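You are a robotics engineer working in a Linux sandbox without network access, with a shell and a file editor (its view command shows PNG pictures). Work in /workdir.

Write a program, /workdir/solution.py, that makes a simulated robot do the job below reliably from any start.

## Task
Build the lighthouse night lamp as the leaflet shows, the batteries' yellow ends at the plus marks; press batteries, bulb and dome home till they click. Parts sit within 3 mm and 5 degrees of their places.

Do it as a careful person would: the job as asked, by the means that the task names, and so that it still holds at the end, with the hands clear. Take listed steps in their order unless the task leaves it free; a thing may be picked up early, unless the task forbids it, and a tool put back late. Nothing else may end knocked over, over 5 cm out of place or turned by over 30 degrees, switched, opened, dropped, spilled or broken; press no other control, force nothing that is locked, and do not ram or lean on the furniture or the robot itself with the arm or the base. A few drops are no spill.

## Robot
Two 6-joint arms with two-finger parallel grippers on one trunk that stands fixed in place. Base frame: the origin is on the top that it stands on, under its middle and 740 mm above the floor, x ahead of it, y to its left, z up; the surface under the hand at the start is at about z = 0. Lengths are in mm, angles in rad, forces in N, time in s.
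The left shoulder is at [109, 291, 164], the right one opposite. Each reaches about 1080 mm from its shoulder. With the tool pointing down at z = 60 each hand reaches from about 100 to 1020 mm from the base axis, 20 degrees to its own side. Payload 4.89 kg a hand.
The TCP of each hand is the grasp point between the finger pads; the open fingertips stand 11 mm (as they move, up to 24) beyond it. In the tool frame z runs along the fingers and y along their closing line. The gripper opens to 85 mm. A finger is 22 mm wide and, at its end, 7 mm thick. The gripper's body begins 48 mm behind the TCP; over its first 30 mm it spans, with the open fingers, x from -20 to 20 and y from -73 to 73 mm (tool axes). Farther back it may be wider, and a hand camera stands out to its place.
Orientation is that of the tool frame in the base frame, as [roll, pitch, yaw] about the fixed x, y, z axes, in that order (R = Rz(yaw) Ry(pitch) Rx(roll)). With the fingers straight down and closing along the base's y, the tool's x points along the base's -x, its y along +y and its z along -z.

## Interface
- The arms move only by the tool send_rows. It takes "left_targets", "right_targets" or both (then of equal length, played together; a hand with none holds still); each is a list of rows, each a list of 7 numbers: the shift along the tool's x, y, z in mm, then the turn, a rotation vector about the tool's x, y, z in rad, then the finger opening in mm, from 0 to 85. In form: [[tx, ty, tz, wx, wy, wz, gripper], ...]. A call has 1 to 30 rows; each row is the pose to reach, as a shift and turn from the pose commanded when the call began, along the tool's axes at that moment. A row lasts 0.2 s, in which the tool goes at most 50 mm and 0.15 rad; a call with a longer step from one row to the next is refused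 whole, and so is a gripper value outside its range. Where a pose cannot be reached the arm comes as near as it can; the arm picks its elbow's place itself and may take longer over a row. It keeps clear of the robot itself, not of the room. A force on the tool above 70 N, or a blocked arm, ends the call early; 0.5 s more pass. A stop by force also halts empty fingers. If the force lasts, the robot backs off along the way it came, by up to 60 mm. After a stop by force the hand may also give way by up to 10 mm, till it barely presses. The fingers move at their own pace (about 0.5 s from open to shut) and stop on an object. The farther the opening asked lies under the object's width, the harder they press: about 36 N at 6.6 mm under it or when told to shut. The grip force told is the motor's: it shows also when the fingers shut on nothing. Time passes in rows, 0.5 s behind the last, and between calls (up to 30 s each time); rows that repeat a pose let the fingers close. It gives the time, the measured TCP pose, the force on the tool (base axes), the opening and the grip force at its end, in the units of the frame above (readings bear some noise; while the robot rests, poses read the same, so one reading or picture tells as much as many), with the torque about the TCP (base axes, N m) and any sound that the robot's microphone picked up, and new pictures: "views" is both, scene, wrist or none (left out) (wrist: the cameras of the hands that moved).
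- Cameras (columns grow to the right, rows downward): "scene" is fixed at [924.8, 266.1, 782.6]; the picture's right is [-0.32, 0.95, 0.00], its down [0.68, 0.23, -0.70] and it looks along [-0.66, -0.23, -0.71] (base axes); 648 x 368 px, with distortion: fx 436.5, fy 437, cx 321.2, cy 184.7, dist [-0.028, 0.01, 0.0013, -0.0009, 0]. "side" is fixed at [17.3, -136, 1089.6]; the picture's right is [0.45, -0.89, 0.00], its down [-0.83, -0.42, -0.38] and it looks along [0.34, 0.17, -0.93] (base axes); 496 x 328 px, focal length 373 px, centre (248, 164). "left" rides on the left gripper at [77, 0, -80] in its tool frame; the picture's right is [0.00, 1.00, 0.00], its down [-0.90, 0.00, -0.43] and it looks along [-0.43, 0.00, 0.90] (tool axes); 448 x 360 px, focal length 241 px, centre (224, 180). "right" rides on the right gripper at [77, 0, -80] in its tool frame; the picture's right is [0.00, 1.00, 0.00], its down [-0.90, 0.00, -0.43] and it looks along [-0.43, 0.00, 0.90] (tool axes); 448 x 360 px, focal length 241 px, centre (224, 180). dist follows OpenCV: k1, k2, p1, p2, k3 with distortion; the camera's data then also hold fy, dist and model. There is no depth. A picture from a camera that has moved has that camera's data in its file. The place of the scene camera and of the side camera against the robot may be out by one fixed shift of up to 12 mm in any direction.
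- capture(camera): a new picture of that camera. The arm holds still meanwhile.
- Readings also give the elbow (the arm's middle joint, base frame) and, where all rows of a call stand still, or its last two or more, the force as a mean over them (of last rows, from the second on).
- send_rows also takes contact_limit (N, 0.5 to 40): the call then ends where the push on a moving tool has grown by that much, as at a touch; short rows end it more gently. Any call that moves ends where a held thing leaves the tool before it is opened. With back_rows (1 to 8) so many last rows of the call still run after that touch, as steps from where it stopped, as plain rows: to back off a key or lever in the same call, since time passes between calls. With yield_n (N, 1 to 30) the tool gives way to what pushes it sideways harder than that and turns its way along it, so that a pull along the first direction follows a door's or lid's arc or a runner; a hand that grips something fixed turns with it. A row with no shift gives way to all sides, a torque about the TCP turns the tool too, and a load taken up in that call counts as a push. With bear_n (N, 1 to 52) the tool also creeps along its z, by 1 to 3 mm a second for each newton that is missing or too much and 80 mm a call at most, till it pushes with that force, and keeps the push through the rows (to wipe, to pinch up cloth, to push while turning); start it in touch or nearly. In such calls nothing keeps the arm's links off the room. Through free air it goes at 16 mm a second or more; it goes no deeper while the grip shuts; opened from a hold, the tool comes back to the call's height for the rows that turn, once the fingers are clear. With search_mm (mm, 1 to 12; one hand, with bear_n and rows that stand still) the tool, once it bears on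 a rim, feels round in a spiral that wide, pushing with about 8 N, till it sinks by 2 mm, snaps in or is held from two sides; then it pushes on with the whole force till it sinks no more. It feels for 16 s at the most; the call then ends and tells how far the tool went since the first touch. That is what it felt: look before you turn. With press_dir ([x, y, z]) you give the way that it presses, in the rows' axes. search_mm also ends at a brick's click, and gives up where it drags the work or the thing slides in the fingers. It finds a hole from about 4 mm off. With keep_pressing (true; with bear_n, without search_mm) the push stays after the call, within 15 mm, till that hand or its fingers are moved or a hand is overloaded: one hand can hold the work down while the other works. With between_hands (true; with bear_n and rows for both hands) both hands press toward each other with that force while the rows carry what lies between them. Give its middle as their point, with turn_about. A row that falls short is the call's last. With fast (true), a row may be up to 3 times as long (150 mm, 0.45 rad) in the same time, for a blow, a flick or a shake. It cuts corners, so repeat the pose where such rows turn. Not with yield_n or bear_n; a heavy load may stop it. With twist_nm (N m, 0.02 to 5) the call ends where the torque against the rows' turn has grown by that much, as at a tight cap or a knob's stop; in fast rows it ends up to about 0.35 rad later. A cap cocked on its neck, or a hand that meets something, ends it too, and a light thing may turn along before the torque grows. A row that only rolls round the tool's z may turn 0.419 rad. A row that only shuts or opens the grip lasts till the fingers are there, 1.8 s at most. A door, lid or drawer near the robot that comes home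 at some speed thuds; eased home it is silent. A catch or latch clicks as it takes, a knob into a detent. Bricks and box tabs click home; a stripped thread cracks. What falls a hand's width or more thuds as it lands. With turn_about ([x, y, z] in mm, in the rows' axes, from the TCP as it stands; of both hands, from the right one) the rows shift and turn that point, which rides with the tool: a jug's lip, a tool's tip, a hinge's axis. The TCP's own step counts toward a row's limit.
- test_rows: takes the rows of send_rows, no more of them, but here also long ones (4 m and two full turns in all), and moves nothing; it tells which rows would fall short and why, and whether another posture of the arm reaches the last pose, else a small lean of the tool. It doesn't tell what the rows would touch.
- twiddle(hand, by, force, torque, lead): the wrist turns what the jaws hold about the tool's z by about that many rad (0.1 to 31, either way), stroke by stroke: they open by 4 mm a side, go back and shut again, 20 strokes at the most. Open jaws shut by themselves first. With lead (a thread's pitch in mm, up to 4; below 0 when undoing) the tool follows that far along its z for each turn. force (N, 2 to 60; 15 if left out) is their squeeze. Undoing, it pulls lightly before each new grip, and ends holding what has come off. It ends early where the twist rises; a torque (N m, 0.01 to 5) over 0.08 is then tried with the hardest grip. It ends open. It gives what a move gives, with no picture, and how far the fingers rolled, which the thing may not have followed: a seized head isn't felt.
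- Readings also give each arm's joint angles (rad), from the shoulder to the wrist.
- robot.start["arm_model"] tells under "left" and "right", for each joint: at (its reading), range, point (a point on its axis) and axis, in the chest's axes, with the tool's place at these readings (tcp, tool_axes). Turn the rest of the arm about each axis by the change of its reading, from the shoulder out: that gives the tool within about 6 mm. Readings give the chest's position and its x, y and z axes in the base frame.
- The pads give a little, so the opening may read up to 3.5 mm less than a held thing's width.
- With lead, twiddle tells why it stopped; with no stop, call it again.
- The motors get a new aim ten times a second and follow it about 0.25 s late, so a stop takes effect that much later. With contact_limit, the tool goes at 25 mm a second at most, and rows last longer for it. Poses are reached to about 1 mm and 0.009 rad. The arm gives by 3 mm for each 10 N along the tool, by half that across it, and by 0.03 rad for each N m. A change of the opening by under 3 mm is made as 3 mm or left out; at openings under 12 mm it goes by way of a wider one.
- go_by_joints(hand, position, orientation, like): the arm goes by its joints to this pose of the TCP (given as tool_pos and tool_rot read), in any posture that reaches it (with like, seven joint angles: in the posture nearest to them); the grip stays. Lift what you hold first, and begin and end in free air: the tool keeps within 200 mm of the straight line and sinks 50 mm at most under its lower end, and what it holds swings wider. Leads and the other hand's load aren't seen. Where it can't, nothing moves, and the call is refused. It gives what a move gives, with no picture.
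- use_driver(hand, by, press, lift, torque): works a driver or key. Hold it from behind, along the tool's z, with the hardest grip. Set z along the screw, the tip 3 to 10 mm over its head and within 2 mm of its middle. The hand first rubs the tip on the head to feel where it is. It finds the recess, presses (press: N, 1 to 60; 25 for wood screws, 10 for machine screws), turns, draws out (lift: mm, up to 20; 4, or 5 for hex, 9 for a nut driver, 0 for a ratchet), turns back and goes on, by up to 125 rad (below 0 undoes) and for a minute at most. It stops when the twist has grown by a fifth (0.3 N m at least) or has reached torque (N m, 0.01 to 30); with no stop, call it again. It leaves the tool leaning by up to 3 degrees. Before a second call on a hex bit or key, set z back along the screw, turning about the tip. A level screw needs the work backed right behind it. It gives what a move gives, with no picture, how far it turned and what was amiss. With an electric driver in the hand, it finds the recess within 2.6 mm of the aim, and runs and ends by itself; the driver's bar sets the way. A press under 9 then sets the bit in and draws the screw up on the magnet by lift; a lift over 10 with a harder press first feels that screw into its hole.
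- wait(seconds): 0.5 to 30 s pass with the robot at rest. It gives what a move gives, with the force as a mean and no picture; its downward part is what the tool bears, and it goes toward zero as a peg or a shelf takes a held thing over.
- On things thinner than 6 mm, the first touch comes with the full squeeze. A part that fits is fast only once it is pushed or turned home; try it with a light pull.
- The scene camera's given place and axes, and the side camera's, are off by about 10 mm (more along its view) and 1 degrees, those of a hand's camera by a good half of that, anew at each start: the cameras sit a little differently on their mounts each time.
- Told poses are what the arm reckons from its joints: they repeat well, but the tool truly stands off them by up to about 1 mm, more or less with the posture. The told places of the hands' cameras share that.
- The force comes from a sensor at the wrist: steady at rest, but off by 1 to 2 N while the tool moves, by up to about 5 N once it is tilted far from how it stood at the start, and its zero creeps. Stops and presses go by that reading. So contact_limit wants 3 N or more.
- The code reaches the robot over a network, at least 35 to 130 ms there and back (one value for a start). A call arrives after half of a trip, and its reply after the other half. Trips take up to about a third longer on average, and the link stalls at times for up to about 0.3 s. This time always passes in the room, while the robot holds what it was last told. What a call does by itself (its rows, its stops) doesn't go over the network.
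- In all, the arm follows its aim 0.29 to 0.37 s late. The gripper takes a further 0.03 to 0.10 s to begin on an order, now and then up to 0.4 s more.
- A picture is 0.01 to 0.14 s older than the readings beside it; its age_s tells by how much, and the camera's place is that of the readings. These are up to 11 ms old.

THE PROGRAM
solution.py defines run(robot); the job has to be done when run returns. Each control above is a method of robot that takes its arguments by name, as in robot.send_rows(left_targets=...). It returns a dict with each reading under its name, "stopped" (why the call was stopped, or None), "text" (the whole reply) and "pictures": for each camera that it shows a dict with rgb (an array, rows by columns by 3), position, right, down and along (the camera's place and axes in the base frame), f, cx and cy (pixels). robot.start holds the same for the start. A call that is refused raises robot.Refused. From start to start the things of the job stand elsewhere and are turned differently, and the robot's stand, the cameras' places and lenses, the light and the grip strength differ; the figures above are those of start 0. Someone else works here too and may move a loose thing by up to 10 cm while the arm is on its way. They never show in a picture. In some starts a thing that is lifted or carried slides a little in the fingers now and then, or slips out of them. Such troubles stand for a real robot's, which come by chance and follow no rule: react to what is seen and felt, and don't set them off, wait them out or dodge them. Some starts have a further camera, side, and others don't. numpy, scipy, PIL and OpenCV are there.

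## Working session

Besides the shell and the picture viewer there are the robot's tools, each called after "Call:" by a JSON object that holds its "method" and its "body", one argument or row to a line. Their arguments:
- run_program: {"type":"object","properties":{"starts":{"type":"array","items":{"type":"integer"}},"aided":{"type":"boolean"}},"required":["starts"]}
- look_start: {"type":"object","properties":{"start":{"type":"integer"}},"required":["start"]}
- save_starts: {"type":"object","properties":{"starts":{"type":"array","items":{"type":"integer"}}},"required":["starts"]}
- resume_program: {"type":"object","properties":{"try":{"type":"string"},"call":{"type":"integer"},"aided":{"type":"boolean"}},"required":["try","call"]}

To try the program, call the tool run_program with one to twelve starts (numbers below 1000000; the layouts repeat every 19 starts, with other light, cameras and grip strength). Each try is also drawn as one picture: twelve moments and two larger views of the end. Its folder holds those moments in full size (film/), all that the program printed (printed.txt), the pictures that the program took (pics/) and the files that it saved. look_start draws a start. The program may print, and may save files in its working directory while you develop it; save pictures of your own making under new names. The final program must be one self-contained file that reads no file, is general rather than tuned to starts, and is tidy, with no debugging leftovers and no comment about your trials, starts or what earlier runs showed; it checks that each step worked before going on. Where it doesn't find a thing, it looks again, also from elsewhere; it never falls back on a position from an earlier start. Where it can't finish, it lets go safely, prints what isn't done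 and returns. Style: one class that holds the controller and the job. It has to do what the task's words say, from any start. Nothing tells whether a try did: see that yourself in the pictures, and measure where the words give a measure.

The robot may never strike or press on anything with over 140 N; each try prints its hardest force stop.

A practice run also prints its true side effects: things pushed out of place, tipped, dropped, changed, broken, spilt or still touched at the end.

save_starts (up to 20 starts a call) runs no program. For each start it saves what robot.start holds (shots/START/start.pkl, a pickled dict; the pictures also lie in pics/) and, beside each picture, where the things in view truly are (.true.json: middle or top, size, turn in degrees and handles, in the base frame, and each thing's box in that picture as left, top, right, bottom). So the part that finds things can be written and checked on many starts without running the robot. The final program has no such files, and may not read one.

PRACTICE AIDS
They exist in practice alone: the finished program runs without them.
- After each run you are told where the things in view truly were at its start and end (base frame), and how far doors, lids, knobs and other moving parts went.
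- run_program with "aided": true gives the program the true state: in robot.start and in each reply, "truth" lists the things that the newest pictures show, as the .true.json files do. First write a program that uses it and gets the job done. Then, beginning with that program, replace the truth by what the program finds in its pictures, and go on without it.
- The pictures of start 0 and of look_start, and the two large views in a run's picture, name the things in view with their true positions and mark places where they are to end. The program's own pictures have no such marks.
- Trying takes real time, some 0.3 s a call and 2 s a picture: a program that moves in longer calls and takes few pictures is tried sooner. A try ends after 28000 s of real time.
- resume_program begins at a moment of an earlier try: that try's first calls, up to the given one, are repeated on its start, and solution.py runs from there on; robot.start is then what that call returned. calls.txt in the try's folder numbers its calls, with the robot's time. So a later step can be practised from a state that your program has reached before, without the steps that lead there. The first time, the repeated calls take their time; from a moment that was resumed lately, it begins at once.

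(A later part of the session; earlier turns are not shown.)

```bash
cd /workdir && cat src/70_handling*
```

```text
    # ------------------------------------------------------------------------ planning

    def berth(self, side, tool, wide, narrow, scene, bare):
        """A cost for working at a pose and leaving it upward or backward; infinite if there is no room.

        The open fingers have to clear the scene, and the shut ones the scene without the part (bare).
        """
        ways = [tool] + [way for s in (0.15, 0.45, 1) for way in (shift(0, 0, HOVER * s) @ tool, tool @ shift(0, 0, -BACK * s))]
        joints = [joints_for(side, way) for way in ways]
        if any(q is None for q in joints) or np.abs(np.array(joints) - joints[0]).max() > 1 \
                or self.is_shunned(side, ways[-1]) or self.is_shunned(side, ways[-2]):
            return np.inf
        gap, room = clearance(side, [joints[0]] + joints[1::2], narrow, bare).min(0)
        if gap >= 1.2 and room >= -5:
            gap, room = np.minimum((gap, room), clearance(side, joints[::2], min(wide, OPEN), scene).min(0))
        return np.inf if gap < 1.2 or room < -5 else 0.15 * max(0, 4.5 - gap) + 0.1 * max(0, 14 - room)

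    def plan(self, part, goals, worst=9.0, skews=(0,)):
        """The best arm, grip and goal for bringing a part into one of some poses, given as (cost, pose); or None."""
        part.frame = levelled(part.kind, part.frame)
        full = {side: self.scene(side) for side in SIDES}
        bare = {side: self.scene(side, part) for side in SIDES}
        ends, options, berths, best = {}, [], {}, Record(cost=worst, side=None)
        for grip in grips_on(part.kind, part.frame, skews):
            key = grip.local[:3, :3].round(3).tobytes()
            if key not in ends:
                costs = [(cost + awkwardness(goal @ grip.local), k) for k, (cost, goal) in enumerate(goals)]
                ends[key] = sorted(end for end in costs if end[0] < worst)
            if ends[key]:
                options.append((grip.cost + ends[key][0][0], grip, ends[key]))
        for least, grip, endings in sorted(options, key=lambda option: option[0]):
            if least > best.cost - 0.2:
                break
            for side in SIDES:
                pick = grip_pose(part.kind, part.frame, grip)
                for opening, tightness in ((grip.span + 10, 0), (grip.span + 5, 0.5)):
                    first = grip.cost + tightness + self.berth(side, pick, opening, grip.width, full[side], bare[side])
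                    if np.isfinite(first):
                        first += 0.15 * self.effort(side, joints_for(side, pick))
                        break
                for cost, k in endings:
                    if first + cost >= best.cost:
                        break
                    put = goals[k][1] @ grip.local
                    key = side, grip.width, (put.round(2) + 0.0).tobytes()
                    if key not in berths:
                        berths[key] = self.berth(side, put, grip.width + 6, grip.width, bare[side], bare[side])
                    if np.isfinite(berths[key]):
                        cost += first + berths[key] + 0.08 * abs(joints_for(side, put) - joints_for(side, pick))[5]
                        if cost < best.cost:
                            best = Record(cost=cost, side=side, grip=grip, opening=opening, goal=goals[k][1])
        return best if best.side else None

    def free_spots(self, part, count=3):
        """Level places with room all round, for putting a part down."""
        grid = carry(self.base, [(x, y, 0) for x in range(-340, 341, 15) for y in range(-230, 111, 15)])
        reach = 0.5 * np.hypot(*np.sort(part.kind.size)[1:]) + 6
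        grid[:, 2] = ground(self.base, grid)
        level = np.all([ground(self.base, grid + reach * heading(a)) == grid[:, 2] for a in np.arange(8) * np.pi / 4], 0)
        grid = grid[level & (grid[:, 2] <= BOARD_TOP)]
        walls = [solid for solid in self.obstacles(part) if top_of(solid) > BOARD_TOP + 1]
        room = np.min([distance_to(solid, grid + 8 * Z) for solid in walls], 0) - reach
        apart = np.min([np.linalg.norm((grid - foot)[:, :2], axis=1) for foot in (0 * X, SHOULDER, SHOULDER * MIRROR["left"])], 0)
        merits = np.minimum(room, 45) + 0.5 * np.minimum(apart, 230) - 0.03 * np.linalg.norm(grid - part.frame[:3, 3], axis=1)
        chosen = []
        for k in np.argsort(-merits):
            if room[k] > 8 and len(chosen) < count and all(np.linalg.norm(grid[k] - other) > 70 for other in chosen):
                chosen.append(grid[k])
        return chosen

    def righting_cost(self, part, frame, up):
        """A cost for taking a part that lies in a pose from the side that has to come up (in its own axes)."""
        top = (frame[:3, :3] @ up) * [1, 1, 0]
        if np.linalg.norm(top) < 0.3:
            return 0.0
        along, closing = -unit(unit(top) + Z), unit(np.cross(top, Z))
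        place = carry(frame, part.kind.centre) - 32 * along
        tools = [pose(np.column_stack([np.cross(line, along), line, along]), place) for line in (closing, -closing)]
        scenes = {side: self.scene(side, part) for side in SIDES}
        costs = [min(self.berth(side, tool, 40, 40, scenes[side], scenes[side]), 3) for side in SIDES for tool in tools]
        return min(costs) + 0.3 * np.mean(costs)

    def plan_regrip(self, part, wanted):
        """A way to put a part down so that it can be taken better: as it is to sit, or else on the way there."""
        kind = part.kind
        rests = sorted(kind.rests, key=lambda rest: angle_between(rest[2, :3], wanted[2, :3]))
        tries = [(rank, rest, (0,)) for rank, rest in enumerate(rests)]
        if kind.size[2] > 1.5 * kind.size[0] and abs(part.frame[2, 2]) < 0.75:
            tries += [(rank, rest, (-0.35, 0.35, -0.7, 0.7)) for rank, rest, _ in tries if abs(rest[2, 2]) < 0.1]
        for rank, rest, skews in tries:
            # The bulb stands only in its holder, and may be let go a little above its seat there.
            in_holder = kind.name == "bulb" and rank == 0
            for spot in [carry(self.holder.frame, (HOLDER_SEAT + 2.5) * Z)] if in_holder else self.free_spots(part, 2):
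                goals = []
                for spin in SPINS:
                    goal = shift(*spot) @ turn(Z * yaw_of(self.base)) @ spin @ rest
                    off = min(np.linalg.norm(turn_between(form, wanted)) for form in alike(kind, goal))
                    cost = self.righting_cost(part, goal, wanted[2, :3]) if rank else 0.4 * off
                    goals += [(cost, form) for form in (alike(kind, goal) if abs(goal[2, 2]) < 0.99 else [goal])]
                found = self.plan(part, goals, 14.0 if any(skews) else 10.5 if rank else 7.5, skews)
                if found:
                    found.in_holder = in_holder
                    return found
        return None

    # ------------------------------------------------------------------------ handling

    def holding(self):
        """Whether the fingers still have the part between them."""
        return self.width(self.held.side) > self.opening[self.held.side] + 1.2

    def take(self, part, plan, views):
        """Grips a part and lifts it; tells whether the hand has it."""
        side, grip, kind = plan.side, plan.grip, part.kind
        ready = grip_pose(kind, part.frame, grip) @ shift(0, 0, -BACK)
        self.set_fingers(side, plan.opening)
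        if not self.travel(side, joints_for(side, ready)):
            self.shunned.append((side, ready))
            return False
        view, others = self.picture(side), self.known(part)
        slack = [2, 2, 1, 0.04, 0.04, 0.04] if part.rest is None else [2, 2, 1e-3, 1e-4, 1e-4, 0.04]
        found = fit(kind.shape, part.frame, views + [view] * 2, others, slack, (5, 3, 2))
        self.dev_part('last', part, found, views + [view]) #DEV
        last = judge(kind.shape, found.frame, [view], others)
        if last.score < 0.33 and last.shown > 0.35 or misfit(kind, found.frame, part.frame).aside > 4:
            return False
        part.frame, tool = found.frame, grip_pose(kind, found.frame, grip)
        if not self.in_reach(side, [tool, shift(0, 0, HOVER) @ tool]):
            self.shunned.append((side, ready))
            return False
        self.line(side, tool @ shift(0, 0, -BACK * 0.75))
        if not self.line(side, tool, 5, contact_limit=7):
            self.trim(side, tool)
        if np.linalg.norm(self.tool(side)[:3, 3] - tool[:3, 3]) < 2.5:
            self.set_fingers(side, grip.width - 7)
            miss = carry(inverse(self.tool(side)), tool[:3, 3])
            self.say('  gripped', self.width(side), grip.width, miss.round(1), self.reading[side + '_ft_force'], self.reading[side + '_grasp_force']) #DEV
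            if grip.width - 4 < self.width(side) < grip.span + 2.5:
                local = shift(miss[0], 0, miss[2]) @ inverse(grip.local)
                self.held = Record(side=side, part=part, width=self.width(side), local=local, gripped=local,
                                   origin=tool @ inverse(grip.local))
                self.line(side, shift(0, 0, HOVER) @ self.tool(side), 10)
                return self.holding()
        self.draw_back(side, plan.opening)
        return False

    def draw_back(self, side, opening):
        self.set_fingers(side, opening)
        self.line(side, self.tool(side) @ shift(0, 0, -BACK), 12)

    def let_go(self):
        """Opens the fingers and draws the hand back."""
        held, self.held = self.held, None
        held.part.frame, held.part.rest = self.tool(held.side) @ held.local, None
        self.draw_back(held.side, held.width + 6)

    def look_held(self):
        """Sees how the part sits in the fingers; gives the view, or None if it is gone or sits badly."""
        held, kind = self.held, self.held.part.kind
        view = self.picture(held.side)
        if not self.holding():
            return None
        found = fit_in_hand(kind, view.tool @ held.gripped, view)
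        self.dev_hold(found, view) #DEV
        held.local = inverse(view.tool) @ found.frame
        if found.slid:
            held.gripped = held.local
        view.carried = [Record(shape=kind.shape, frame=found.frame)]
        return view if found.score > 0.33 or found.shown < 0.3 else None

    def carry_to(self, goal):
        """Brings the held part to hover over a pose; tells whether it got there."""
        side, hover = self.held.side, self.hold_at(goal, HOVER)
        joints = joints_for(side, hover)
        if joints is not None and self.travel(side, joints):
            return self.holding()
        if self.holding():
            self.shunned.append((side, hover))
        return False

    def hold_at(self, goal, height=0.0):
        """The tool's pose that has the held part so high over a pose."""
        return shift(0, 0, height) @ goal @ inverse(self.held.local)

    def height_over(self, goal):
        return self.tool(self.held.side)[2, 3] - self.hold_at(goal)[2, 3]

    def feel_down(self, goal):
        """Lowers the held part slowly till it touches; gives its height over a pose, or None if it meets nothing."""
        side = self.held.side
        touched = self.play(side, glide(self.tool(side), self.hold_at(goal, -10), 0.8)[1:], 0.81, contact_limit=4)
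        self.say('  felt', round(self.height_over(goal), 2), self.reading[side + '_ft_force'], (self.reading['stopped'] or '')[:18], self.sound()) #DEV
        return self.height_over(goal) if touched else None

    def set_down(self, goal):
        """Puts the held part on the table or the board; tells whether it did."""
        side = self.held.side
        if not self.carry_to(goal):
            return False
        self.look_held()
        if not self.holding() or self.line(side, self.hold_at(goal, 7), 10, contact_limit=6) and self.height_over(goal) > 14:
            return False
        self.feel_down(goal)
        self.let_go()
        return True

    def unload(self):
        """Frees the hand after a step has failed: puts the part back, or notes that it has slipped out."""
        held, side = self.held, self.held.side
        part = held.part
        if self.holding():
            self.line(side, shift(0, 0, 25) @ self.tool(side), 8)
            level = shift(0, 0, -ground(self.base, held.origin[:3, 3])) @ held.origin
            spots = [shift(*(spot - level[:3, 3] * [1, 1, 0])) @ level for spot in self.free_spots(part)]
            for goal in [held.origin] + spots:
                if self.holding() and self.set_down(goal):
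                    return
        if self.holding():
            self.line(side, shift(0, 0, -self.tool(side)[2, 3]) @ self.tool(side), 3, contact_limit=5)
            return self.let_go()
        self.say('LOST', part.kind.name, (self.tool(side) @ held.local)[:3, 3].round()) #DEV
        self.held, part.frame, part.near = None, None, (self.tool(side) @ held.local)[:3, 3]
        self.draw_back(side, held.width + 6)

    # ------------------------------------------------------------------------ building

    def footing(self, part):
        """The built part that a part sits on, or else the base."""
        for other in self.parts:
            if other.place is not None and other.kind.name == FOOTINGS.get(part.kind.name):
                return other
        return Record(shape=BASE_SHAPE, frame=self.base, place=np.eye(4))

    def aim(self, below, goal, views):
        """Shifts a goal by how far the views show what is below it off where it should be."""
        nominal = self.base @ below.place
        others = [thing for thing in self.known() if thing.shape is not below.shape]
        slack = [2, 2, 0.5, 1e-4, 1e-4, 0.01 if np.ptp(below.shape.points[:, 0]) > 70 else 1e-4]
        found = fit(below.shape, below.frame, views, others, slack, (5, 3, 2))
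        self.dev_aim(below, found, nominal, views, others) #DEV
        return (found.frame if found.score > 0.3 else below.frame) @ inverse(nominal) @ goal

    def insert(self, below, nominal, depth, catch):
        """Sets the held part into a seat, trying round it by touch; gives the pose at which it went in, or None."""
        side = self.held.side
        views = [self.look_held() if self.carry_to(nominal) else None]
        if not views[0]:
            return None
        self.line(side, self.hold_at(self.aim(below, nominal, views), depth + 9), 10, contact_limit=6)
        for number, (ahead, aside) in enumerate(PROBES):
            if number % 6 == 0:
                views.append(self.look_held())
                if not views[-1]:
                    return None
                goal = self.aim(below, nominal, views[:2])
            closing = unit(self.tool(side)[:3, 1] * [1, 1, 0])
            tried = shift(*(ahead * np.cross(Z, closing) + aside * closing)) @ goal
            above = self.hold_at(tried, max(depth + 3, min(self.height_over(goal), depth + 5)))
            self.line(side, above, 3)
            self.trim(side, above)
            height = self.feel_down(tried)
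            if height is None or not self.holding():
                return None
            if height < (depth + catch) / 2 + 0.3 or self.heard_click:
                self.say('  in at', (ahead, aside), tried[:3, 3].round(1)) #DEV
                return tried
            self.line(side, shift(0, 0, max(3, depth + 3 - height)) @ self.tool(side), 3)
        return None

    def press(self, side, forces):
        """Pushes down harder and harder till a click is heard, and takes the push off again."""
        start = self.tool(side)
        for force in forces:
            if not self.heard_click:
                # Under load the arm strays sideways, which would drag the work along.
                over = shift(*(start - self.tool(side))[:2, 3], 0) @ self.tool(side)
                self.send(side, [over] * 6, bear_n=force, press_dir=(-self.tool(side)[2, :3]).tolist())
                self.say('  pressed', force, self.tool(side)[:3, 3].round(1), self.reading[side + '_ft_force'], self.width(side), self.sound()) #DEV
        for _ in range(6):
            push = self.reading[side + "_ft_force"][2]
            if push > 4:
                self.send(side, [shift(0, 0, 0.25 * push) @ self.tool(side)])

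    def press_with_tips(self, part):
        """Pushes a part that sits in its seat home with the shut fingers; tells whether it clicked."""
        middle = carry(part.frame, part.kind.centre)
        top = carry(part.frame, part.shape.points)[:, 2].max()
        options, self.heard_click = [], False
        for side, spin in itertools.product(SIDES, SPINS[::3]):
            tool = shift(middle[0], middle[1], top + fingertip(0)) @ turn(Z * yaw_of(self.base)) @ spin @ turn(Y * np.pi)
            cost = self.berth(side, tool, 0, 0, self.scene(side, part), self.scene(side, part))
            if np.isfinite(cost):
                options.append((cost + self.effort(side, joints_for(side, tool)), side, tool))
        for _, side, tool in sorted(options, key=lambda option: option[0])[:6]:
            if self.travel(side, joints_for(side, shift(0, 0, HOVER) @ tool)):
                self.set_fingers(side, 0)
                if not self.line(side, shift(0, 0, 6) @ tool, 8, contact_limit=6):
                    self.trim(side, shift(0, 0, 6) @ tool)
                    self.line(side, shift(0, 0, -9) @ tool, 1, contact_limit=4)
                    self.say('  tips touch', (self.tool(side) - tool)[:3, 3].round(1), self.reading[side + '_ft_force']) #DEV
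                    self.press(side, (20, 32, 43, 52))
                self.line(side, shift(0, 0, HOVER) @ tool, 10)
                break
        return self.heard_click

    def sits(self, part, goal, leeway=1.0):
        """Whether a part is in its seat, though perhaps not yet pressed home."""
        kind, below = part.kind, self.footing(part)
        off = misfit(kind, part.frame, goal)
        drift = np.linalg.norm((below.frame - self.base @ below.place)[:2, 3])
        highest = max(2.4, kind.depth / 2) + (0 if part.clicked else kind.catch)
        return off.aside < 2.4 * leeway + drift and -3 * leeway < off.above < highest * leeway \
            and off.angle < (10 if kind.catch else 4) * DEG * leeway

    def look_over(self, part, views=()):
        """Looks at a part in its seat from above and from the side, and gives what the views show."""
        kind, views = part.kind, list(views)
        for elevation in (60, 35)[len(views):]:
            views += filter(None, [self.look_at(carry(part.frame, kind.centre), 110 + 0.9 * kind.size.max(), elevation * DEG,
                                                unlike=views, without=part)])
        found = max((fit(kind.shape, shift(0, 0, raised) @ part.frame, views, self.known(part), [2, 2, 1.5, 0.03, 0.03, 0.05],
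                         (5, 3, 2)) for raised in (0, kind.depth)), key=lambda f: f.score)
        self.dev_part('built', part, found, views) #DEV
        if found.score > LIKELY:
            part.frame = found.frame
        return found

    def verify(self, part, goal, views=()):
        return self.look_over(part, views).score > LIKELY and self.sits(part, goal)

    def stage(self, part, plan):
        """Puts the held part down to take it anew; tells whether it did."""
        if not plan.in_holder:
            return self.set_down(plan.goal)
        seat = self.insert(self.holder, shift(0, 0, -2.5) @ plan.goal, 8 - HOLDER_SEAT, 1.0)
        if seat is not None:
            self.let_go()
        return seat is not None

    def seat(self, part, plan, goal):
        """Sets the held part in its place and lets go; tells whether it went in."""
        side, below = plan.side, self.footing(part)
        seat = self.insert(below, plan.goal, part.kind.depth, part.kind.catch)
        if seat is None:
            return False
        drift = (below.frame - self.base @ below.place)[:3, 3] * [1, 1, 0]
        if part.kind.catch:
            self.press(side, (12, 22))
        elif np.linalg.norm(drift) > 0.8:
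            # The seats have some play, which is used to keep the tower over its foot.
            seat = shift(*-unit(drift) * 0.9) @ seat
            self.trim(side, shift(*-unit(drift) * 0.9) @ self.tool(side))
            self.say('  centred', drift.round(1), self.reading[side + '_ft_force']) #DEV
        self.let_go()
        part.frame, part.clicked = seat @ inverse(plan.goal) @ goal, self.heard_click
        return True

    def bring(self, part, goal, views):
        """Takes a loose part to its place, or a step nearer to it; gives the arm that did so, or None."""
        kind, forms = part.kind, [(0, form) for form in alike(part.kind, goal)]
        steady = part.rest is not None or part.attempts > 6 and not self.sits(part, goal)
        part.doubtful |= part.frame[2, 2] < 0.5
        direct = self.plan(part, forms, 3.0) if steady else None
        if steady and not direct and angle_between(part.frame[2, :3], goal[2, :3]) < 0.1 and part.staged:
            direct = self.plan(part, forms)
        plan = direct or self.plan_regrip(part, goal)
        if not plan:
            plan = direct = self.plan(part, forms)
        self.dev_plan(part, plan, direct) #DEV
        if not plan:
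            self.shunned = []
        elif self.take(part, plan, views):
            self.heard_click, part.clicked, part.presses = False, False, 0
            if self.seat(part, plan, goal) if direct else self.stage(part, plan):
                part.staged = True
                return plan.side
        if self.held:
            self.unload()
            if part.frame is None and np.linalg.norm((part.near - goal[:3, 3])[:2]) < 12:
                part.frame = goal
        return None

    def mount(self, part, place):
        """Makes one attempt to get a part into its place, and notes the place if it is seen there then."""
        kind, goal = part.kind, self.base @ place
        views = self.locate(part)
        stubborn = part.presses >= 2 and not part.clicked
        if stubborn or not self.sits(part, goal):
            side = self.bring(part, goal, views)
            if side is None:
                return self.review(place)
            if stubborn and kind.name == "dome" and not self.sits(part, goal):
                return self.doubt_tube()
            if not (self.sits(part, goal) and self.verify(part, goal, [self.picture(side)])):
                return
        if kind.catch and not part.clicked:
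            part.clicked, part.presses = self.press_with_tips(part), part.presses + 1
            if not (self.verify(part, goal) and part.clicked):
                return
        way = carry(part.frame, kind.centre) - carry(goal, kind.centre)
        part.place, part.frame, part.attempts = place, shift(way[0], way[1], 0) @ goal, 0
        self.say('PLACED', kind.name, self.dev_truth(kind, part.frame)) #DEV

    def doubt_tube(self):
        """The dome clicks into one end of the tube only, and the ends look alike: has the tube turned over if in doubt."""
        tube = next(part for part in self.parts if part.kind.name == "tube")
        if tube.doubtful:
            tube.frame, tube.place, tube.rest = end_over_end(tube.kind, tube.frame), None, None
        tube.doubtful = True
        self.say('DOUBT', tube.place is None) #DEV

    def review(self, place):
        """Looks over the parts built at a place from the top down, and takes those for loose that have come off."""
        for part in self.parts[::-1]:
            if part.place is not None and np.allclose(part.place[:2, 3], place[:2, 3]):
                before, found = part.frame, self.look_over(part)
                if found.shown < 0.6 or found.score > 0.3 and self.sits(part, self.base @ part.place, 1.5):
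                    part.frame = before
                    return
                self.say('UNDONE', part.kind.name) #DEV
                part.place, part.rest = None, None

    def open_steps(self):
        """The leaflet's steps that are not done, as (kind, place)."""
        return [(kind, place) for kind in KIT for place in kind.places if not any(part.place is place for part in self.parts)]

    def build(self):
        """Works through the leaflet, looks the lamp over, and mends what has come off."""
        self.survey()
        for _ in range(3):
            while self.open_steps():
                kind, place = self.open_steps()[0]
                spot = (self.base @ place)[:3, 3]
                part = min((part for part in self.parts if part.kind is kind and part.place is None),
                           key=lambda p: np.inf if p.frame is None else np.linalg.norm(p.frame[:3, 3] - spot))
                part.attempts, self.attempts = part.attempts + 1, self.attempts + 1
                if part.attempts > 14 or self.attempts > 80:
                    raise RuntimeError(f"the {kind.name} cannot be put in its place")
                self.mount(part, place)
            for spot in (TOWER_AT, HOUSE_AT, *PEGS):
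                self.review(shift(*spot, 0))
            if not self.open_steps():
                return

    def clear_hands(self):
        """Puts down what is held and takes both arms away from the work."""
        if self.held:
            self.unload()
        for side in SIDES:
            self.park(side)

    def work(self):
        for step in (self.build, self.clear_hands):
            try:
                step()
            except Exception as trouble:  # whatever it is, the hands are still to be freed and taken away
                import traceback; self.say(traceback.format_exc()) #DEV
                print(f"Stopped: {trouble}.")
        missing = [kind.name for kind, _ in self.open_steps()]
        print(f"Not done: {', '.join(missing)}." if missing else "The lamp is built.")

#DEVCODE

def run(robot):
    LampBuilder(robot).work()
def run(robot): LampBuilder(robot).dev_work() #DEV
```

```bash
cd /workdir && cat src/10_geometry.py src/20_robot.py src/30_shapes.py src/35_kit.py
```

```text
"""Builds the lighthouse night lamp with two arms and their hand cameras.

Lengths are in mm, angles in rad and forces in N. A pose is a 4 x 4 matrix.
"""
import itertools
import re
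from functools import lru_cache
from types import SimpleNamespace as Record

import cv2
import numpy as np
from scipy.spatial import ConvexHull
from scipy.spatial.distance import cdist
from scipy.spatial.transform import Rotation

# ---------------------------------------------------------------------------- poses

X, Y, Z = np.eye(3)
DEG = np.pi / 180


def pose(rotation=np.eye(3), place=(0, 0, 0)):
    result = np.eye(4)
    result[:3, :3], result[:3, 3] = rotation, place
    return result


def shift(x, y, z):
    return pose(place=(x, y, z))


def turn(vector):
    return pose(cv2.Rodrigues(np.array(vector, float))[0])


def inverse(frame):
    return pose(frame[:3, :3].T, -frame[:3, :3].T @ frame[:3, 3])


def carry(frame, points):
    return np.asarray(points, float) @ frame[:3, :3].T + frame[:3, 3]


def unit(vector):
    return vector / (np.linalg.norm(vector, axis=-1, keepdims=True) + 1e-12)


def angle_between(a, b):
    return float(np.arccos(np.clip(unit(a) @ unit(b), -1, 1)))


def turn_between(a, b):
    """The rotation vector that leads from pose a to pose b, in a's axes."""
    return Rotation.from_matrix(a[:3, :3].T @ b[:3, :3]).as_rotvec()


def swing(a, b):
    """The least turn that brings direction a onto direction b."""
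    axis = np.cross(a, b)
    if np.linalg.norm(axis) < 1e-9:
        axis = np.cross(a, X if abs(a[0]) < 0.9 else Y)
    return turn(unit(axis) * angle_between(a, b))


def heading(angle):
    return np.array([np.cos(angle), np.sin(angle), 0.0])


def yaw_of(frame):
    return float(np.arctan2(frame[1, 0] - frame[0, 1], frame[0, 0] + frame[1, 1]))


def wrap(angle, period=2 * np.pi):
    return (angle + period / 2) % period - period / 2


def glide(a, b, step=4.0):
    """Poses along the straight way from a to b, both included."""
    spin, way = turn_between(a, b), b[:3, 3] - a[:3, 3]
    count = int(max(np.linalg.norm(way) / step, np.linalg.norm(spin) * 330 / step)) + 2
    return [pose((a @ turn(spin * s))[:3, :3], a[:3, 3] + way * s) for s in np.linspace(0, 1, count)]


# ---------------------------------------------------------------------------- solids


def block(low, high):
    low, high = np.array(low, float), np.array(high, float)
    return Record(frame=pose(place=(low + high) / 2), half=(high - low) / 2, round=False, bore=0.0)


def drum(radius, low, high, x=0.0, y=0.0, bore=-np.inf):
    return Record(frame=shift(x, y, (low + high) / 2), half=np.array([radius, radius, (high - low) / 2]), round=True, bore=bore)


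def placed(frame, solids):
    return [Record(frame=frame @ s.frame, half=s.half, round=s.round, bore=s.bore) for s in solids]


def distance_to(solid, points):
    local = np.abs((points - solid.frame[:3, 3]) @ solid.frame[:3, :3])
    if solid.round:
        out = np.hypot(local[..., 0], local[..., 1])
        over = np.stack([np.maximum(out - solid.half[0], solid.bore - out), local[..., 2] - solid.half[2]], -1)
    else:
        over = local - solid.half
    return np.sqrt((np.maximum(over, 0) ** 2).sum(-1)) + np.minimum(over.max(-1), 0)


def top_of(solid):
    return solid.frame[2, 3] + np.abs(solid.frame[2, :3]) @ solid.half


def beads(a, b, count, radius):
    """A string of balls (x, y, z, radius) from a to b."""
    return np.column_stack([np.linspace(a, b, count), np.full(count, float(radius))])


def skin(solids, spacing=7.0):
    """Points spread over the solids' surfaces, as balls without a radius."""
    found = []
    for solid in solids:
        axes = [np.linspace(-h, h, int(2 * h / spacing) + 2) for h in solid.half]
        if solid.round:
            around = np.linspace(0, 2 * np.pi, int(7 * solid.half[0] / spacing) + 6, endpoint=False)
            local = np.array([solid.half[0] * heading(a) + z * Z for a in around for z in axes[2]])
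        else:
            local = np.array(list(itertools.product(*axes)))
            local = local[np.isclose(np.abs(local), solid.half).sum(1) >= 2]
        found.append(carry(solid.frame, local))
    points = np.vstack(found)
    return np.column_stack([points, np.zeros(len(points))])


# ---------------------------------------------------------------------------- the robot

SIDES = ("left", "right")
OTHER = {"left": "right", "right": "left"}
MIRROR = {"left": np.array([1.0, -1.0, 1.0]), "right": np.ones(3)}
SHOULDER = np.array([60.0, -420.0, 164.0])
UPPER_ARM, FOREARM, WRIST, OFFSET, TOOL = 425.0, 392.0, 100.0, 134.0, 242.0
JOINT_LOW = np.array([-2.8, -1.55, 0.22, -1.05, 0.4, -2.92])
JOINT_HIGH = np.array([2.8, 1.85, 2.75, 4.65, 2.74, 2.92])
PARKED = np.array([1.35, -0.3, 1.1, 0.8, np.pi / 2, 0.8])
OPEN = 85.0
PAD_LENGTH, PAD_HALF_WIDTH = 37.5, 11.0
LENS = pose(np.array([[0, -0.9034, -0.4289], [1, 0, 0], [0, -0.4289, 0.9034]]), (77, 0, -80))

# Each link is a string of balls between two stations of the arm: (from, to, count, radius).
LINKS = ((0, 1, 5, 61), (2, 3, 12, 52), (4, 5, 5, 60), (5, 6, 13, 44), (7, 8, 6, 43), (9, 10, 5, 43), (11, 12, 5, 42))
LINK_OF = np.repeat(np.arange(len(LINKS)), [link[2] for link in LINKS])
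ARM_RADII = np.array([float(LINKS[k][3]) for k in LINK_OF])
MAST = np.vstack([beads((0, 0, 10), (0, 0, 50), 3, 54), beads((-95, 0, 95), (62, 0, 95), 9, 30),
                  beads((0, 0, 100), (-175, 0, 790), 30, 27), beads((-170, 0, 830), (-90, 0, 830), 3, 80)])
COLUMN = {side: placed(pose(place=SHOULDER * MIRROR[side] * [1, 1, 0]), [drum(76, 0, 80), drum(60, 80, 228)])
          for side in SIDES}


def arm_at(side, joints):
    """The tool's poses and the centres of the arm's balls, for rows of six joint angles."""
    pan, lift, elbow, wrist, lean, roll = np.atleast_2d(joints).T[..., None]
    ahead, aside = np.cos(pan) * X + np.sin(pan) * Y, np.cos(pan) * Y - np.sin(pan) * X

    def tipped(angle):
        return ahead * np.sin(angle) + Z * np.cos(angle)

    pitch = lift + elbow - wrist
    forward = tipped(pitch + np.pi / 2)
    knee = SHOULDER + UPPER_ARM * tipped(lift)
    end = knee + FOREARM * tipped(lift + elbow)
    centre = end + OFFSET * aside + WRIST * forward
    along = aside * np.cos(lean) - tipped(pitch) * np.sin(lean)
    across = -forward * np.cos(roll) - np.cross(along, forward) * np.sin(roll)
    stations = [SHOULDER + 30 * aside, SHOULDER + 150 * aside, SHOULDER + 138 * aside, knee + 138 * aside,
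                knee + 150 * aside, knee + 7 * aside, end + 7 * aside, end - 10 * aside, end + OFFSET * aside,
                end + OFFSET * aside - 20 * forward, centre, centre - 20 * along, centre + 105 * along]
    balls = np.concatenate([np.linspace(stations[a], stations[b], n, axis=1) for a, b, n, _ in LINKS], 1)
    flip = MIRROR[side]
    tools = np.tile(np.eye(4), (len(pan), 1, 1))
    tools[:, :3] = np.stack([across * flip, np.cross(along * flip, across * flip), along * flip,
                             (centre + TOOL * along) * flip], -1)
    return tools, balls * flip


def joints_for(side, tool):
    """The joint angles that reach a pose with the elbow up, or None."""
    across, _, along, place = tool[:3].T * MIRROR[side]
    centre = place - TOOL * along - SHOULDER
    spread = np.hypot(centre[0], centre[1])
    if spread < OFFSET + 35:
        return None
    pan = np.arctan2(centre[1], centre[0]) - np.arcsin(OFFSET / spread)
    ahead, aside = heading(pan), heading(pan + np.pi / 2)
    pitch = np.arctan2(-along @ ahead, -along[2])
    forward = ahead * np.cos(pitch) - Z * np.sin(pitch)
    end = centre - WRIST * forward
    bend = ((end @ ahead) ** 2 + end[2] ** 2 - UPPER_ARM ** 2 - FOREARM ** 2) / (2 * UPPER_ARM * FOREARM)
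    if abs(bend) >= 1:
        return None
    elbow = np.arccos(bend)
    lift = np.arctan2(end @ ahead, end[2]) - np.arctan2(FOREARM * np.sin(elbow), UPPER_ARM + FOREARM * bend)
    roll = np.arctan2(across @ np.cross(forward, along), -across @ forward)
    joints = np.array([pan, lift, elbow, lift + elbow - pitch, np.arccos(np.clip(along @ aside, -1, 1)), roll])
    return joints if np.all(joints >= JOINT_LOW) and np.all(joints <= JOINT_HIGH) else None


def fingertip(opening):
    """How far the fingertips stand beyond the TCP; they advance as they shut."""
    return 11 + 0.925 * (np.sqrt(57.15 ** 2 - (opening / 2 - 4.9) ** 2) - 43.04)


@lru_cache(maxsize=64)
def hand_balls(opening):
    """The gripper with its camera as balls in the tool frame."""
    tip, y = fingertip(opening), opening / 2
    joint = (0, 56 + opening / 9, -59 - 0.31 * opening)
    finger = [beads((-9, y + d, tip - 2), (9, y + d, tip - 2), 4, 2) for d in (2, 5)]
    finger += [beads((x, y + 6, tip - 11), (x, y + 6, tip - 35), 4, 6) for x in (-6, 0, 6)]
    finger += [beads((x, y + 9, tip - 45), (x, 13, -75), 5, 8) for x in (-11, 11)]
    finger += [beads((x, y + 17, tip - 46), (x, y + 25, tip - 49), 2, 9) for x in (-5, 5)]
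    finger = np.vstack(finger + [beads((0, y + 25, tip - 58), joint, 4, 11)])
    body = [beads((0, -20, -68), (0, 20, -68), 3, 20), beads((0, -26, -90), (0, 26, -90), 2, 22),
            beads((0, 0, -122), (0, 0, -140), 2, 42), beads((-45, -12, -96), (-45, 12, -96), 2, 21),
            beads((79, -8, -97), (79, 8, -97), 2, 21), beads((45, 0, -115), (60, 0, -108), 2, 12)]
    return np.vstack([finger, finger * [1, -1, 1, 1]] + body)


def guard_balls(opening):
    """The balls round its hand that the robot keeps off its own body."""
    knuckle, tip = 33.5 + 0.3 * opening, opening / 2 + 1.5
    return np.array([(0, knuckle, -62, 42), (0, -knuckle, -62, 42), (0, tip, 0, 35), (0, -tip, 0, 35),
                     (70, 0, -105, 48), (-24, 0, -102, 54)])


def clearance(side, joints, opening, scene, load=np.zeros((0, 4))):
    """For rows of joint angles: the gap to the things, and the room beyond what the robot keeps from itself."""
    tools, arm = arm_at(side, joints)
    guard, balls = guard_balls(opening), np.vstack([hand_balls(opening), load])
    hand = np.vstack([guard, balls])
    points = np.concatenate([arm, hand[:, :3] @ tools[:, :3, :3].transpose(0, 2, 1) + tools[:, None, :3, 3]], 1)
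    radii = np.concatenate([ARM_RADII, hand[:, 3]])
    link = np.concatenate([LINK_OF, np.full(len(guard), len(LINKS)), np.full(len(balls), len(LINKS) + 1)])
    real, outline = link != len(LINKS), link <= len(LINKS)
    kept = radii + np.where(link < len(LINKS), 22, 0)

    def to_solid(solid, chosen, sizes):
        return (distance_to(solid, points[:, chosen]) - sizes[chosen]).min(1)

    def to_balls(others, chosen, sizes):
        gaps = (cdist(points[:, chosen].reshape(-1, 3), others[:, :3]) - others[:, 3]).min(1)
        return (gaps.reshape(len(points), -1) - sizes[chosen]).min(1)

    things = [(points[:, real, 2] - radii[real]).min(1), to_balls(np.vstack([MAST, scene.arm]), real, radii) - 4]
    things += [to_solid(solid, real & (link >= 3), radii) for solid in COLUMN["left"] + COLUMN["right"]]
    reach = cdist(points.reshape(-1, 3), [s.frame[:3, 3] for s in scene.solids]) - np.tile(radii, len(points))[:, None]
    things += [to_solid(solid, real, radii) for solid, nearest in zip(scene.solids, reach.min(0))
               if nearest - np.linalg.norm(solid.half) < 25]
    own = [to_solid(solid, outline & (link >= 3), kept) for solid in COLUMN["left"] + COLUMN["right"]]
    own += [to_balls(MAST, link <= 4, kept) - 3, to_balls(scene.arm, outline, kept)]
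    for inner, outer in ((link <= 1, outline & (link >= 5)), (link == 3, link == len(LINKS))):
        apart = np.linalg.norm(points[:, inner, None] - points[:, None, outer], axis=-1)
        own.append((apart - radii[inner, None] - kept[outer]).min((1, 2)))
    return np.column_stack([np.min(things, 0), np.min(own, 0)])


def between(a, b, step=0.02):
    """Joint angles along the straight way from a to b, both included."""
    weight = np.array([1, 1, 1, 0.5, 0.5, 0.25])
    return np.linspace(a, b, int(np.abs((b - a) * weight).max() / step) + 2)


def grow_path(start, goal, passable):
    """A way between two postures by random trees from both ends, or None."""
    rng = np.random.default_rng(len(start))
    low = np.maximum(np.minimum(start, goal) - 0.7, JOINT_LOW)
    high = np.minimum(np.maximum(start, goal) + 0.7, JOINT_HIGH)
    trees = [[[start]], [[goal]]]
    for count in range(400):
        aim = rng.uniform(low, high)
        growing, waiting = trees[count % 2], trees[1 - count % 2]
        branch = min(growing, key=lambda b: np.linalg.norm(b[-1] - aim))
        node = branch[-1] + unit(aim - branch[-1]) * rng.uniform(0.1, 0.6)
        if not passable(branch[-1], node):
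            continue
        growing.append(branch + [node])
        facing = min(waiting, key=lambda b: np.linalg.norm(b[-1] - node))
        if passable(node, facing[-1]):
            path = growing[-1] + facing[::-1]
            path = path[::-1] if count % 2 else path
            short = [0]
            while short[-1] < len(path) - 1:
                k = short[-1]
                short.append(next(j for j in range(len(path) - 1, k, -1) if j == k + 1 or passable(path[k], path[j])))
            return [path[k] for k in short]
    return None



def viewpoint(target, distance, azimuth, elevation):
    """The pose of a camera that looks at a point, with the fingers on the far side."""
    along = -np.cos(elevation) * heading(azimuth) - np.sin(elevation) * Z
    right = heading(azimuth - np.pi / 2)
    return pose(np.column_stack([right, np.cross(along, right), along]), target - distance * along)


# ---------------------------------------------------------------------------- what things look like


def piece(colour, points, clear=False, hollow=False, faint=False):
    """A convex piece. A clear one hides nothing; a hollow one has its colour round it; a faint one counts less."""
    hull = ConvexHull(np.array(points, float))
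    planes = hull.equations[np.unique(np.round(hull.equations, 3), axis=0, return_index=True)[1]]
    return Record(colour=colour, points=hull.points[hull.vertices], planes=planes, clear=clear, hollow=hollow, faint=faint)


def lathe(colour, profile, at=(0, 0), **traits):
    """A piece turned about z from a profile of (radius, height)."""
    count = 32 if max(r for r, _ in profile) > 10 else 16
    rim = np.array([heading(2 * np.pi * k / count) for k in range(count)]) * (1 + 3.3 / count ** 2)
    return piece(colour, np.vstack([rim * r + (*at, z) for r, z in profile]), **traits)


def disc(colour, radius, z, at=(0, 0), **traits):
    return lathe(colour, [(radius, z - 0.1), (radius, z + 0.1)], at, **traits)


def slab(colour, xs, ys, zs, frame=np.eye(4), **traits):
    return piece(colour, carry(frame, list(itertools.product(xs, ys, zs))), **traits)


def shape_of(pieces):
    points, opaque = np.vstack([p.points for p in pieces]), [k for k, p in enumerate(pieces) if not p.clear]
    ends, middle = np.cumsum([len(p.points) for p in pieces]), (points.min(0) + points.max(0)) / 2
    return Record(points=points, spans=list(zip([0, *ends[:-1]], ends)), middle=middle,
                  radius=np.linalg.norm(points - middle, axis=1).max(), opaque=np.array(opaque, int),
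                  planes=np.vstack([np.zeros((0, 4))] + [pieces[k].planes for k in opaque]).astype(np.float32),
                  firsts=np.cumsum([0] + [len(pieces[k].planes) for k in opaque[:-1]]),
                  colours=np.array([p.colour for p in pieces]), hollow=np.array([p.hollow for p in pieces]),
                  faint=np.array([p.faint for p in pieces]))


# ---------------------------------------------------------------------------- the kit
# A part's frame lies in the middle of its underside. The base's frame has the trees at -y and the plus marks at +x.

HOUSE_AT, TOWER_AT, PEGS = (40.0, 16.0), (-64.0, 14.0), ((-22.0, -52.2), (91.0, -52.2))
BOARD_TOP, ISLAND_TOP = 9.0, 20.0
SHORE = ((-54.3, 71.9), (74.9, 69.1), (108.6, 28.9), (111.9, -47.8), (87.9, -71.1), (-18.0, -73.7), (-78.9, -56.3),
         (-106.1, -18.4), (-100.3, 48.2))
HOLDER_AT, HOLDER_SEAT = (-345.0, -100.0), 2.8


def island():
    """The base with its battery holder, as a shape and as solids."""
    middle = shift(*HOUSE_AT, 0)
    shore = [(x, y, ISLAND_TOP) for x, y in SHORE]
    pieces = [slab("blue", (-125, 125), (-85, 85), (0, 6.4)),
              piece("grey", shore + [(1.068 * x, 1.062 * y, 6.4) for x, y in SHORE]),
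              piece("grey", shore + [(x, y, z + 0.1) for x, y, z in shore], clear=True),
              lathe("grey", [(24.1, 20), (24.1, 24.2)], TOWER_AT), disc("grey", 23.5, 25.7, TOWER_AT),
              disc("yellow", 4.6, 25.8, TOWER_AT)]
    solids = [block((-125, -85, 0), (125, 85, 6.4)), block((-112, -76, 0), (117, 76, 20)), drum(24.2, 20, 26, *TOWER_AT)]
    for peg in PEGS:
        pieces += [lathe("grey", [(2.6, 20), (2.6, 27.6)], peg), disc("grey", 2.6, 27.6, peg)]
        solids.append(drum(2.6, 20, 28, *peg))
    for s, t in itertools.product((1, -1), repeat=2):
        pieces.append(slab("white", (30.2 * s, 43.6 * s), (34.9 * t, 39.1 * t), (19.9, 20.1), middle))
        walls = [((15.4 * s, 20.8 * s), (15.5 * t + 8 * u, 15.5 * t + 10.2 * u), (20, 30.8)) for u in (1, -1)]
        walls.append(((29.8 * s, 33.3 * s), (19.2 * t, 26.3 * t), (20, 25.4)))
        if s > 0:
            pieces.append(slab("white", (34.8, 39), (30.3 * t, 43.7 * t), (19.9, 20.1), middle))
        if t > 0:
            walls.append(((25.8 * s, 28.9 * s), (-22.7, 22.7), (20, 32.8)))
        pieces += [slab("black", *wall, middle) for wall in walls]
        solids += placed(middle, [block(np.min(wall, 1), np.max(wall, 1)) for wall in walls])
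    return shape_of(pieces), solids


def kind_of(name, pieces, solids, places, grips, tips, folds=0, depth=6.0, catch=0.0, centre=None, usual=(0,)):
    """A kind of part.

    places: where it belongs on the base. grips: (height, width, closing line or None for any).
    tips: the turns, in degrees, that lay it into its other poses of rest. folds: how often it
    looks the same in a turn (0 if always). depth: how far it sinks into its seat.
    catch: how much of that it has to be pressed, till it clicks.
    """
    shape = shape_of(pieces)
    centre = shape.middle if centre is None else centre * Z
    rests = [turn(np.array(tip) * DEG) @ shift(*-centre) for tip in [0 * Z, *tips]]
    return Record(name=name, shape=shape, colour=pieces[0].colour, solids=solids, places=places, grips=grips, folds=folds,
                  rests=[shift(0, 0, -carry(rest, shape.points)[:, 2].min()) @ rest for rest in rests], depth=depth,
                  catch=catch, centre=centre, usual=usual, skin=skin(solids, 5.0), size=np.ptp(shape.points, axis=0))


def ring(name, colour, radius, level):
    pieces = [lathe(colour, [(radius, 0), (radius - 2, 29.8)]), disc(colour, radius - 2, 29.8),
              lathe(colour, [(radius - 6.2, 29.8), (radius - 6.2, 34.8), (radius - 7.6, 36)]),
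              disc(colour, radius - 7.6, 36), disc("yellow", 4.9, 36.1)]
    if colour == "white":
        pieces += [slab("black", (-2.2, 2.2), (radius - 1.7, radius - 0.7), (12.4, 20), turn(Z * k * np.pi / 2)) for k in range(4)]
    return kind_of(name, pieces, [drum(radius, 0, 15), drum(radius - 1, 15, 30), drum(radius - 6, 30, 36)],
                   [shift(*TOWER_AT, ISLAND_TOP + 30 * level)], [(15, 2 * radius - 1, None)], [94 * Y, 180 * Y],
                   4 * (colour == "white"))


def kit():
    """The kinds of parts in the leaflet's order."""
    house = [slab("white", (-37, 37), (-30, 30), (0, 39.9)),
             slab("white", (-33.6, 33.6), (-26.6, 26.6), (39.8, 39.9), clear=True, hollow=True)]
    for side in (np.eye(4), turn(Z * np.pi)):
        house += [slab("blue", (-6.1, 6.1), (30, 30.4), (0.1, 25.3), side), slab("black", (37, 37.4), (-6.6, 6.6), (16, 27.2), side)]
        house += [slab("black", (14.3 * s, 27.5 * s), (30, 30.4), (16, 27.2), side) for s in (1, -1)]
    gable = ((-32.6, 6.3), (32.6, 6.3), (-32.6, 7.3), (32.6, 7.3), (0, 27))
    roof = [piece("red", [(x, y, z) for x in (-40, 40) for y, z in gable]), slab("grey", (-8, 8), (-7, 7), (15, 45.8)),
            slab("black", (-3.8, 3.8), (-3.8, 3.8), (45.8, 46)), slab("red", (-33, 33), (-26, 26), (0, 6.3), faint=True)]
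    slopes = [block((-40, -half, 0), (40, half, top)) for half, top in ((32.6, 12), (24, 17), (16, 22), (8, 27))]
    crown = [(8.6, 11.1), (10.7, 15), (11.2, 21), (11.7, 28), (11.1, 36), (9.0, 44), (5.4, 50), (2.3, 55.6)]
    gallery = [lathe("black", [(27.6, 8.5), (27.6, 12)]), lathe("black", [(20.8, 0), (21, 8.5)]),
               lathe("black", [(27.9, 19.6), (27.9, 20.8)], clear=True), disc("black", 25, 19.8, clear=True, hollow=True),
               lathe("black", [(13.2, 12), (13.2, 15.6)]), disc("black", 13.2, 16.6), disc("black", 4.6, 16.7)]
    tube = [lathe("glass", [(16.5, 0), (16.5, 31.8)], clear=True), disc("glass", 16.5, 31.8, clear=True, faint=True)]
    tube += [disc("glass", 13.4, z, clear=True, hollow=True, faint=True) for z in (0.1, 31.8)]
    dome = [lathe("red", [(19.2, 4.6), (19.5, 9), (19, 13), (17, 17), (12.3, 21), (4, 24.5)]),
            lathe("red", [(12.6, 0), (12.6, 4.6)]), lathe("red", [(1.7, 22), (1.7, 31.2)])]
    bulb = [lathe("yellow", [(6.95, 5.2), (6.95, 17.8), (6.2, 20.7), (4.9, 22.7), (2.9, 24.4)]), lathe("grey", [(3.6, 0), (4, 1.2), (4, 5.2)])]
    cell = [lathe("blue", [(6.8, 0.5), (6.8, 32.9)]), lathe("yellow", [(7.1, 32.9), (7.1, 48.4)])]
    cradles = [shift(HOUSE_AT[0] - 25, HOUSE_AT[1] + y, 31) @ turn(Y * np.pi / 2) for y in (15.5, -15.5)]
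    top = ISLAND_TOP + 120
    return [
        kind_of("battery", cell, [drum(7, 0, 50)], cradles, [(25, 14, None), (25, 50, Z)], [90 * Y, 180 * Y],
                depth=8.8, catch=4.8, centre=25, usual=[1]),
        kind_of("house", house, [block((-37, -30, 0), (37, 30, 40))], [shift(*HOUSE_AT, ISLAND_TOP)],
                [(24, 60, Y), (24, 74, X)], [90 * X, 90 * Y, 180 * Y], 2, 5.5),
        kind_of("roof", roof, slopes + [block((-8, -7, 20), (8, 7, 46))], [shift(*HOUSE_AT, ISLAND_TOP + 34)],
                [(39, 14, Y), (39, 16, X)], [90 * Y, 124 * X], 2, centre=13),
        kind_of("tree", [lathe("green", crown), lathe("brown", [(6.6, 0), (6.6, 11.1)])],
                [drum(6.6, 0, 11), drum(11.7, 11, 44), drum(8, 44, 56)], [shift(*peg, ISLAND_TOP) for peg in PEGS],
                [(29, 23.5, None), (28, 56, Z)], [90 * Y], depth=8.0, usual=[0, 1]),
        ring("widest ring", "red", 29, 0), ring("second widest ring", "white", 27, 1),
        ring("second narrowest ring", "red", 25, 2), ring("narrowest ring", "white", 23, 3),
        kind_of("gallery", gallery, [drum(21, 0, 8.5), drum(27.6, 8.5, 12), drum(13.2, 12, 16.6), drum(28, 12, 21, bore=25)], [shift(*TOWER_AT, top)], [(13, 55.5, None)],
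                [90 * Y, 180 * Y], centre=9),
        kind_of("bulb", bulb, [drum(4, 0, 5), drum(7, 5, 25)], [shift(*TOWER_AT, top + 12.4)],
                [(14, 14, None), (16.5, 14, None), (19, 14, None), (11, 14, None), (12.4, 25, Z)],
                [90 * Y], depth=4.6, catch=2.2, centre=13.5, usual=[0, 1]),
        kind_of("tube", tube, [drum(16.5, 0, 32)], [shift(*TOWER_AT, top + 12)], [(19, 33, None), (23, 33, None), (10, 33, None)], [90 * Y, 180 * Y], depth=4.6, usual=[0, 1]),
        kind_of("dome", dome, [drum(12.6, 0, 5), drum(19.5, 5, 18), drum(13, 18, 25), drum(2, 25, 32)],
                [shift(*TOWER_AT, top + 39.2)], [(10, 39, None)], [137 * Y], depth=4.8, catch=1.5, centre=12)]


BASE_SHAPE, BASE_SOLIDS = island()
KIT = kit()
BOARD_SOLIDS = [block((-390, -140, -BOARD_TOP), (390, 140, 0)), block((-132, -92, 0), (132, 92, 7)),
                drum(9, 0, 8, *HOLDER_AT), drum(3, 0, 8, -235, -100), drum(3, 0, 8, -170, -100)]
BOARD_SOLIDS += [block((x - 2.5, y - 10.5, 0), (x + 2.5, y + 10.5, 15)) for x in (177, 213) for y in (-57, -105)]
# Past the table's right edge stands a wall with a fire extinguisher.
ROOM_SOLIDS = [block((600, 225, -700), (1600, 600, 1500)), block((610, 50, -700), (1000, 260, 130))]
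HOLDER_SHAPE = shape_of([lathe("grey", [(9, 0), (9, 8)]), disc("grey", 9, 8), disc("black", 4.3, 8.1)])
LEAFLET_SOLIDS = [block((-4, -214, -30), (150, 214, 300))]
BOARD_SHAPE = shape_of([slab("grey", (x, x + 65), (y, y + 70), (-1, 0)) for x in range(-390, 390, 65) for y in range(-140, 140, 70)])
LEAFLET_SHAPE = shape_of([slab("white", (0, 2), (y, y + 70), (z, z + 74.25)) for y in range(-210, 210, 70) for z in np.arange(4) * 74.25])
FOOTINGS = {"roof": "house", "second widest ring": "widest ring", "second narrowest ring": "second widest ring",
            "narrowest ring": "second narrowest ring", "gallery": "narrowest ring", "bulb": "gallery", "tube": "gallery",
            "dome": "gallery"}
```

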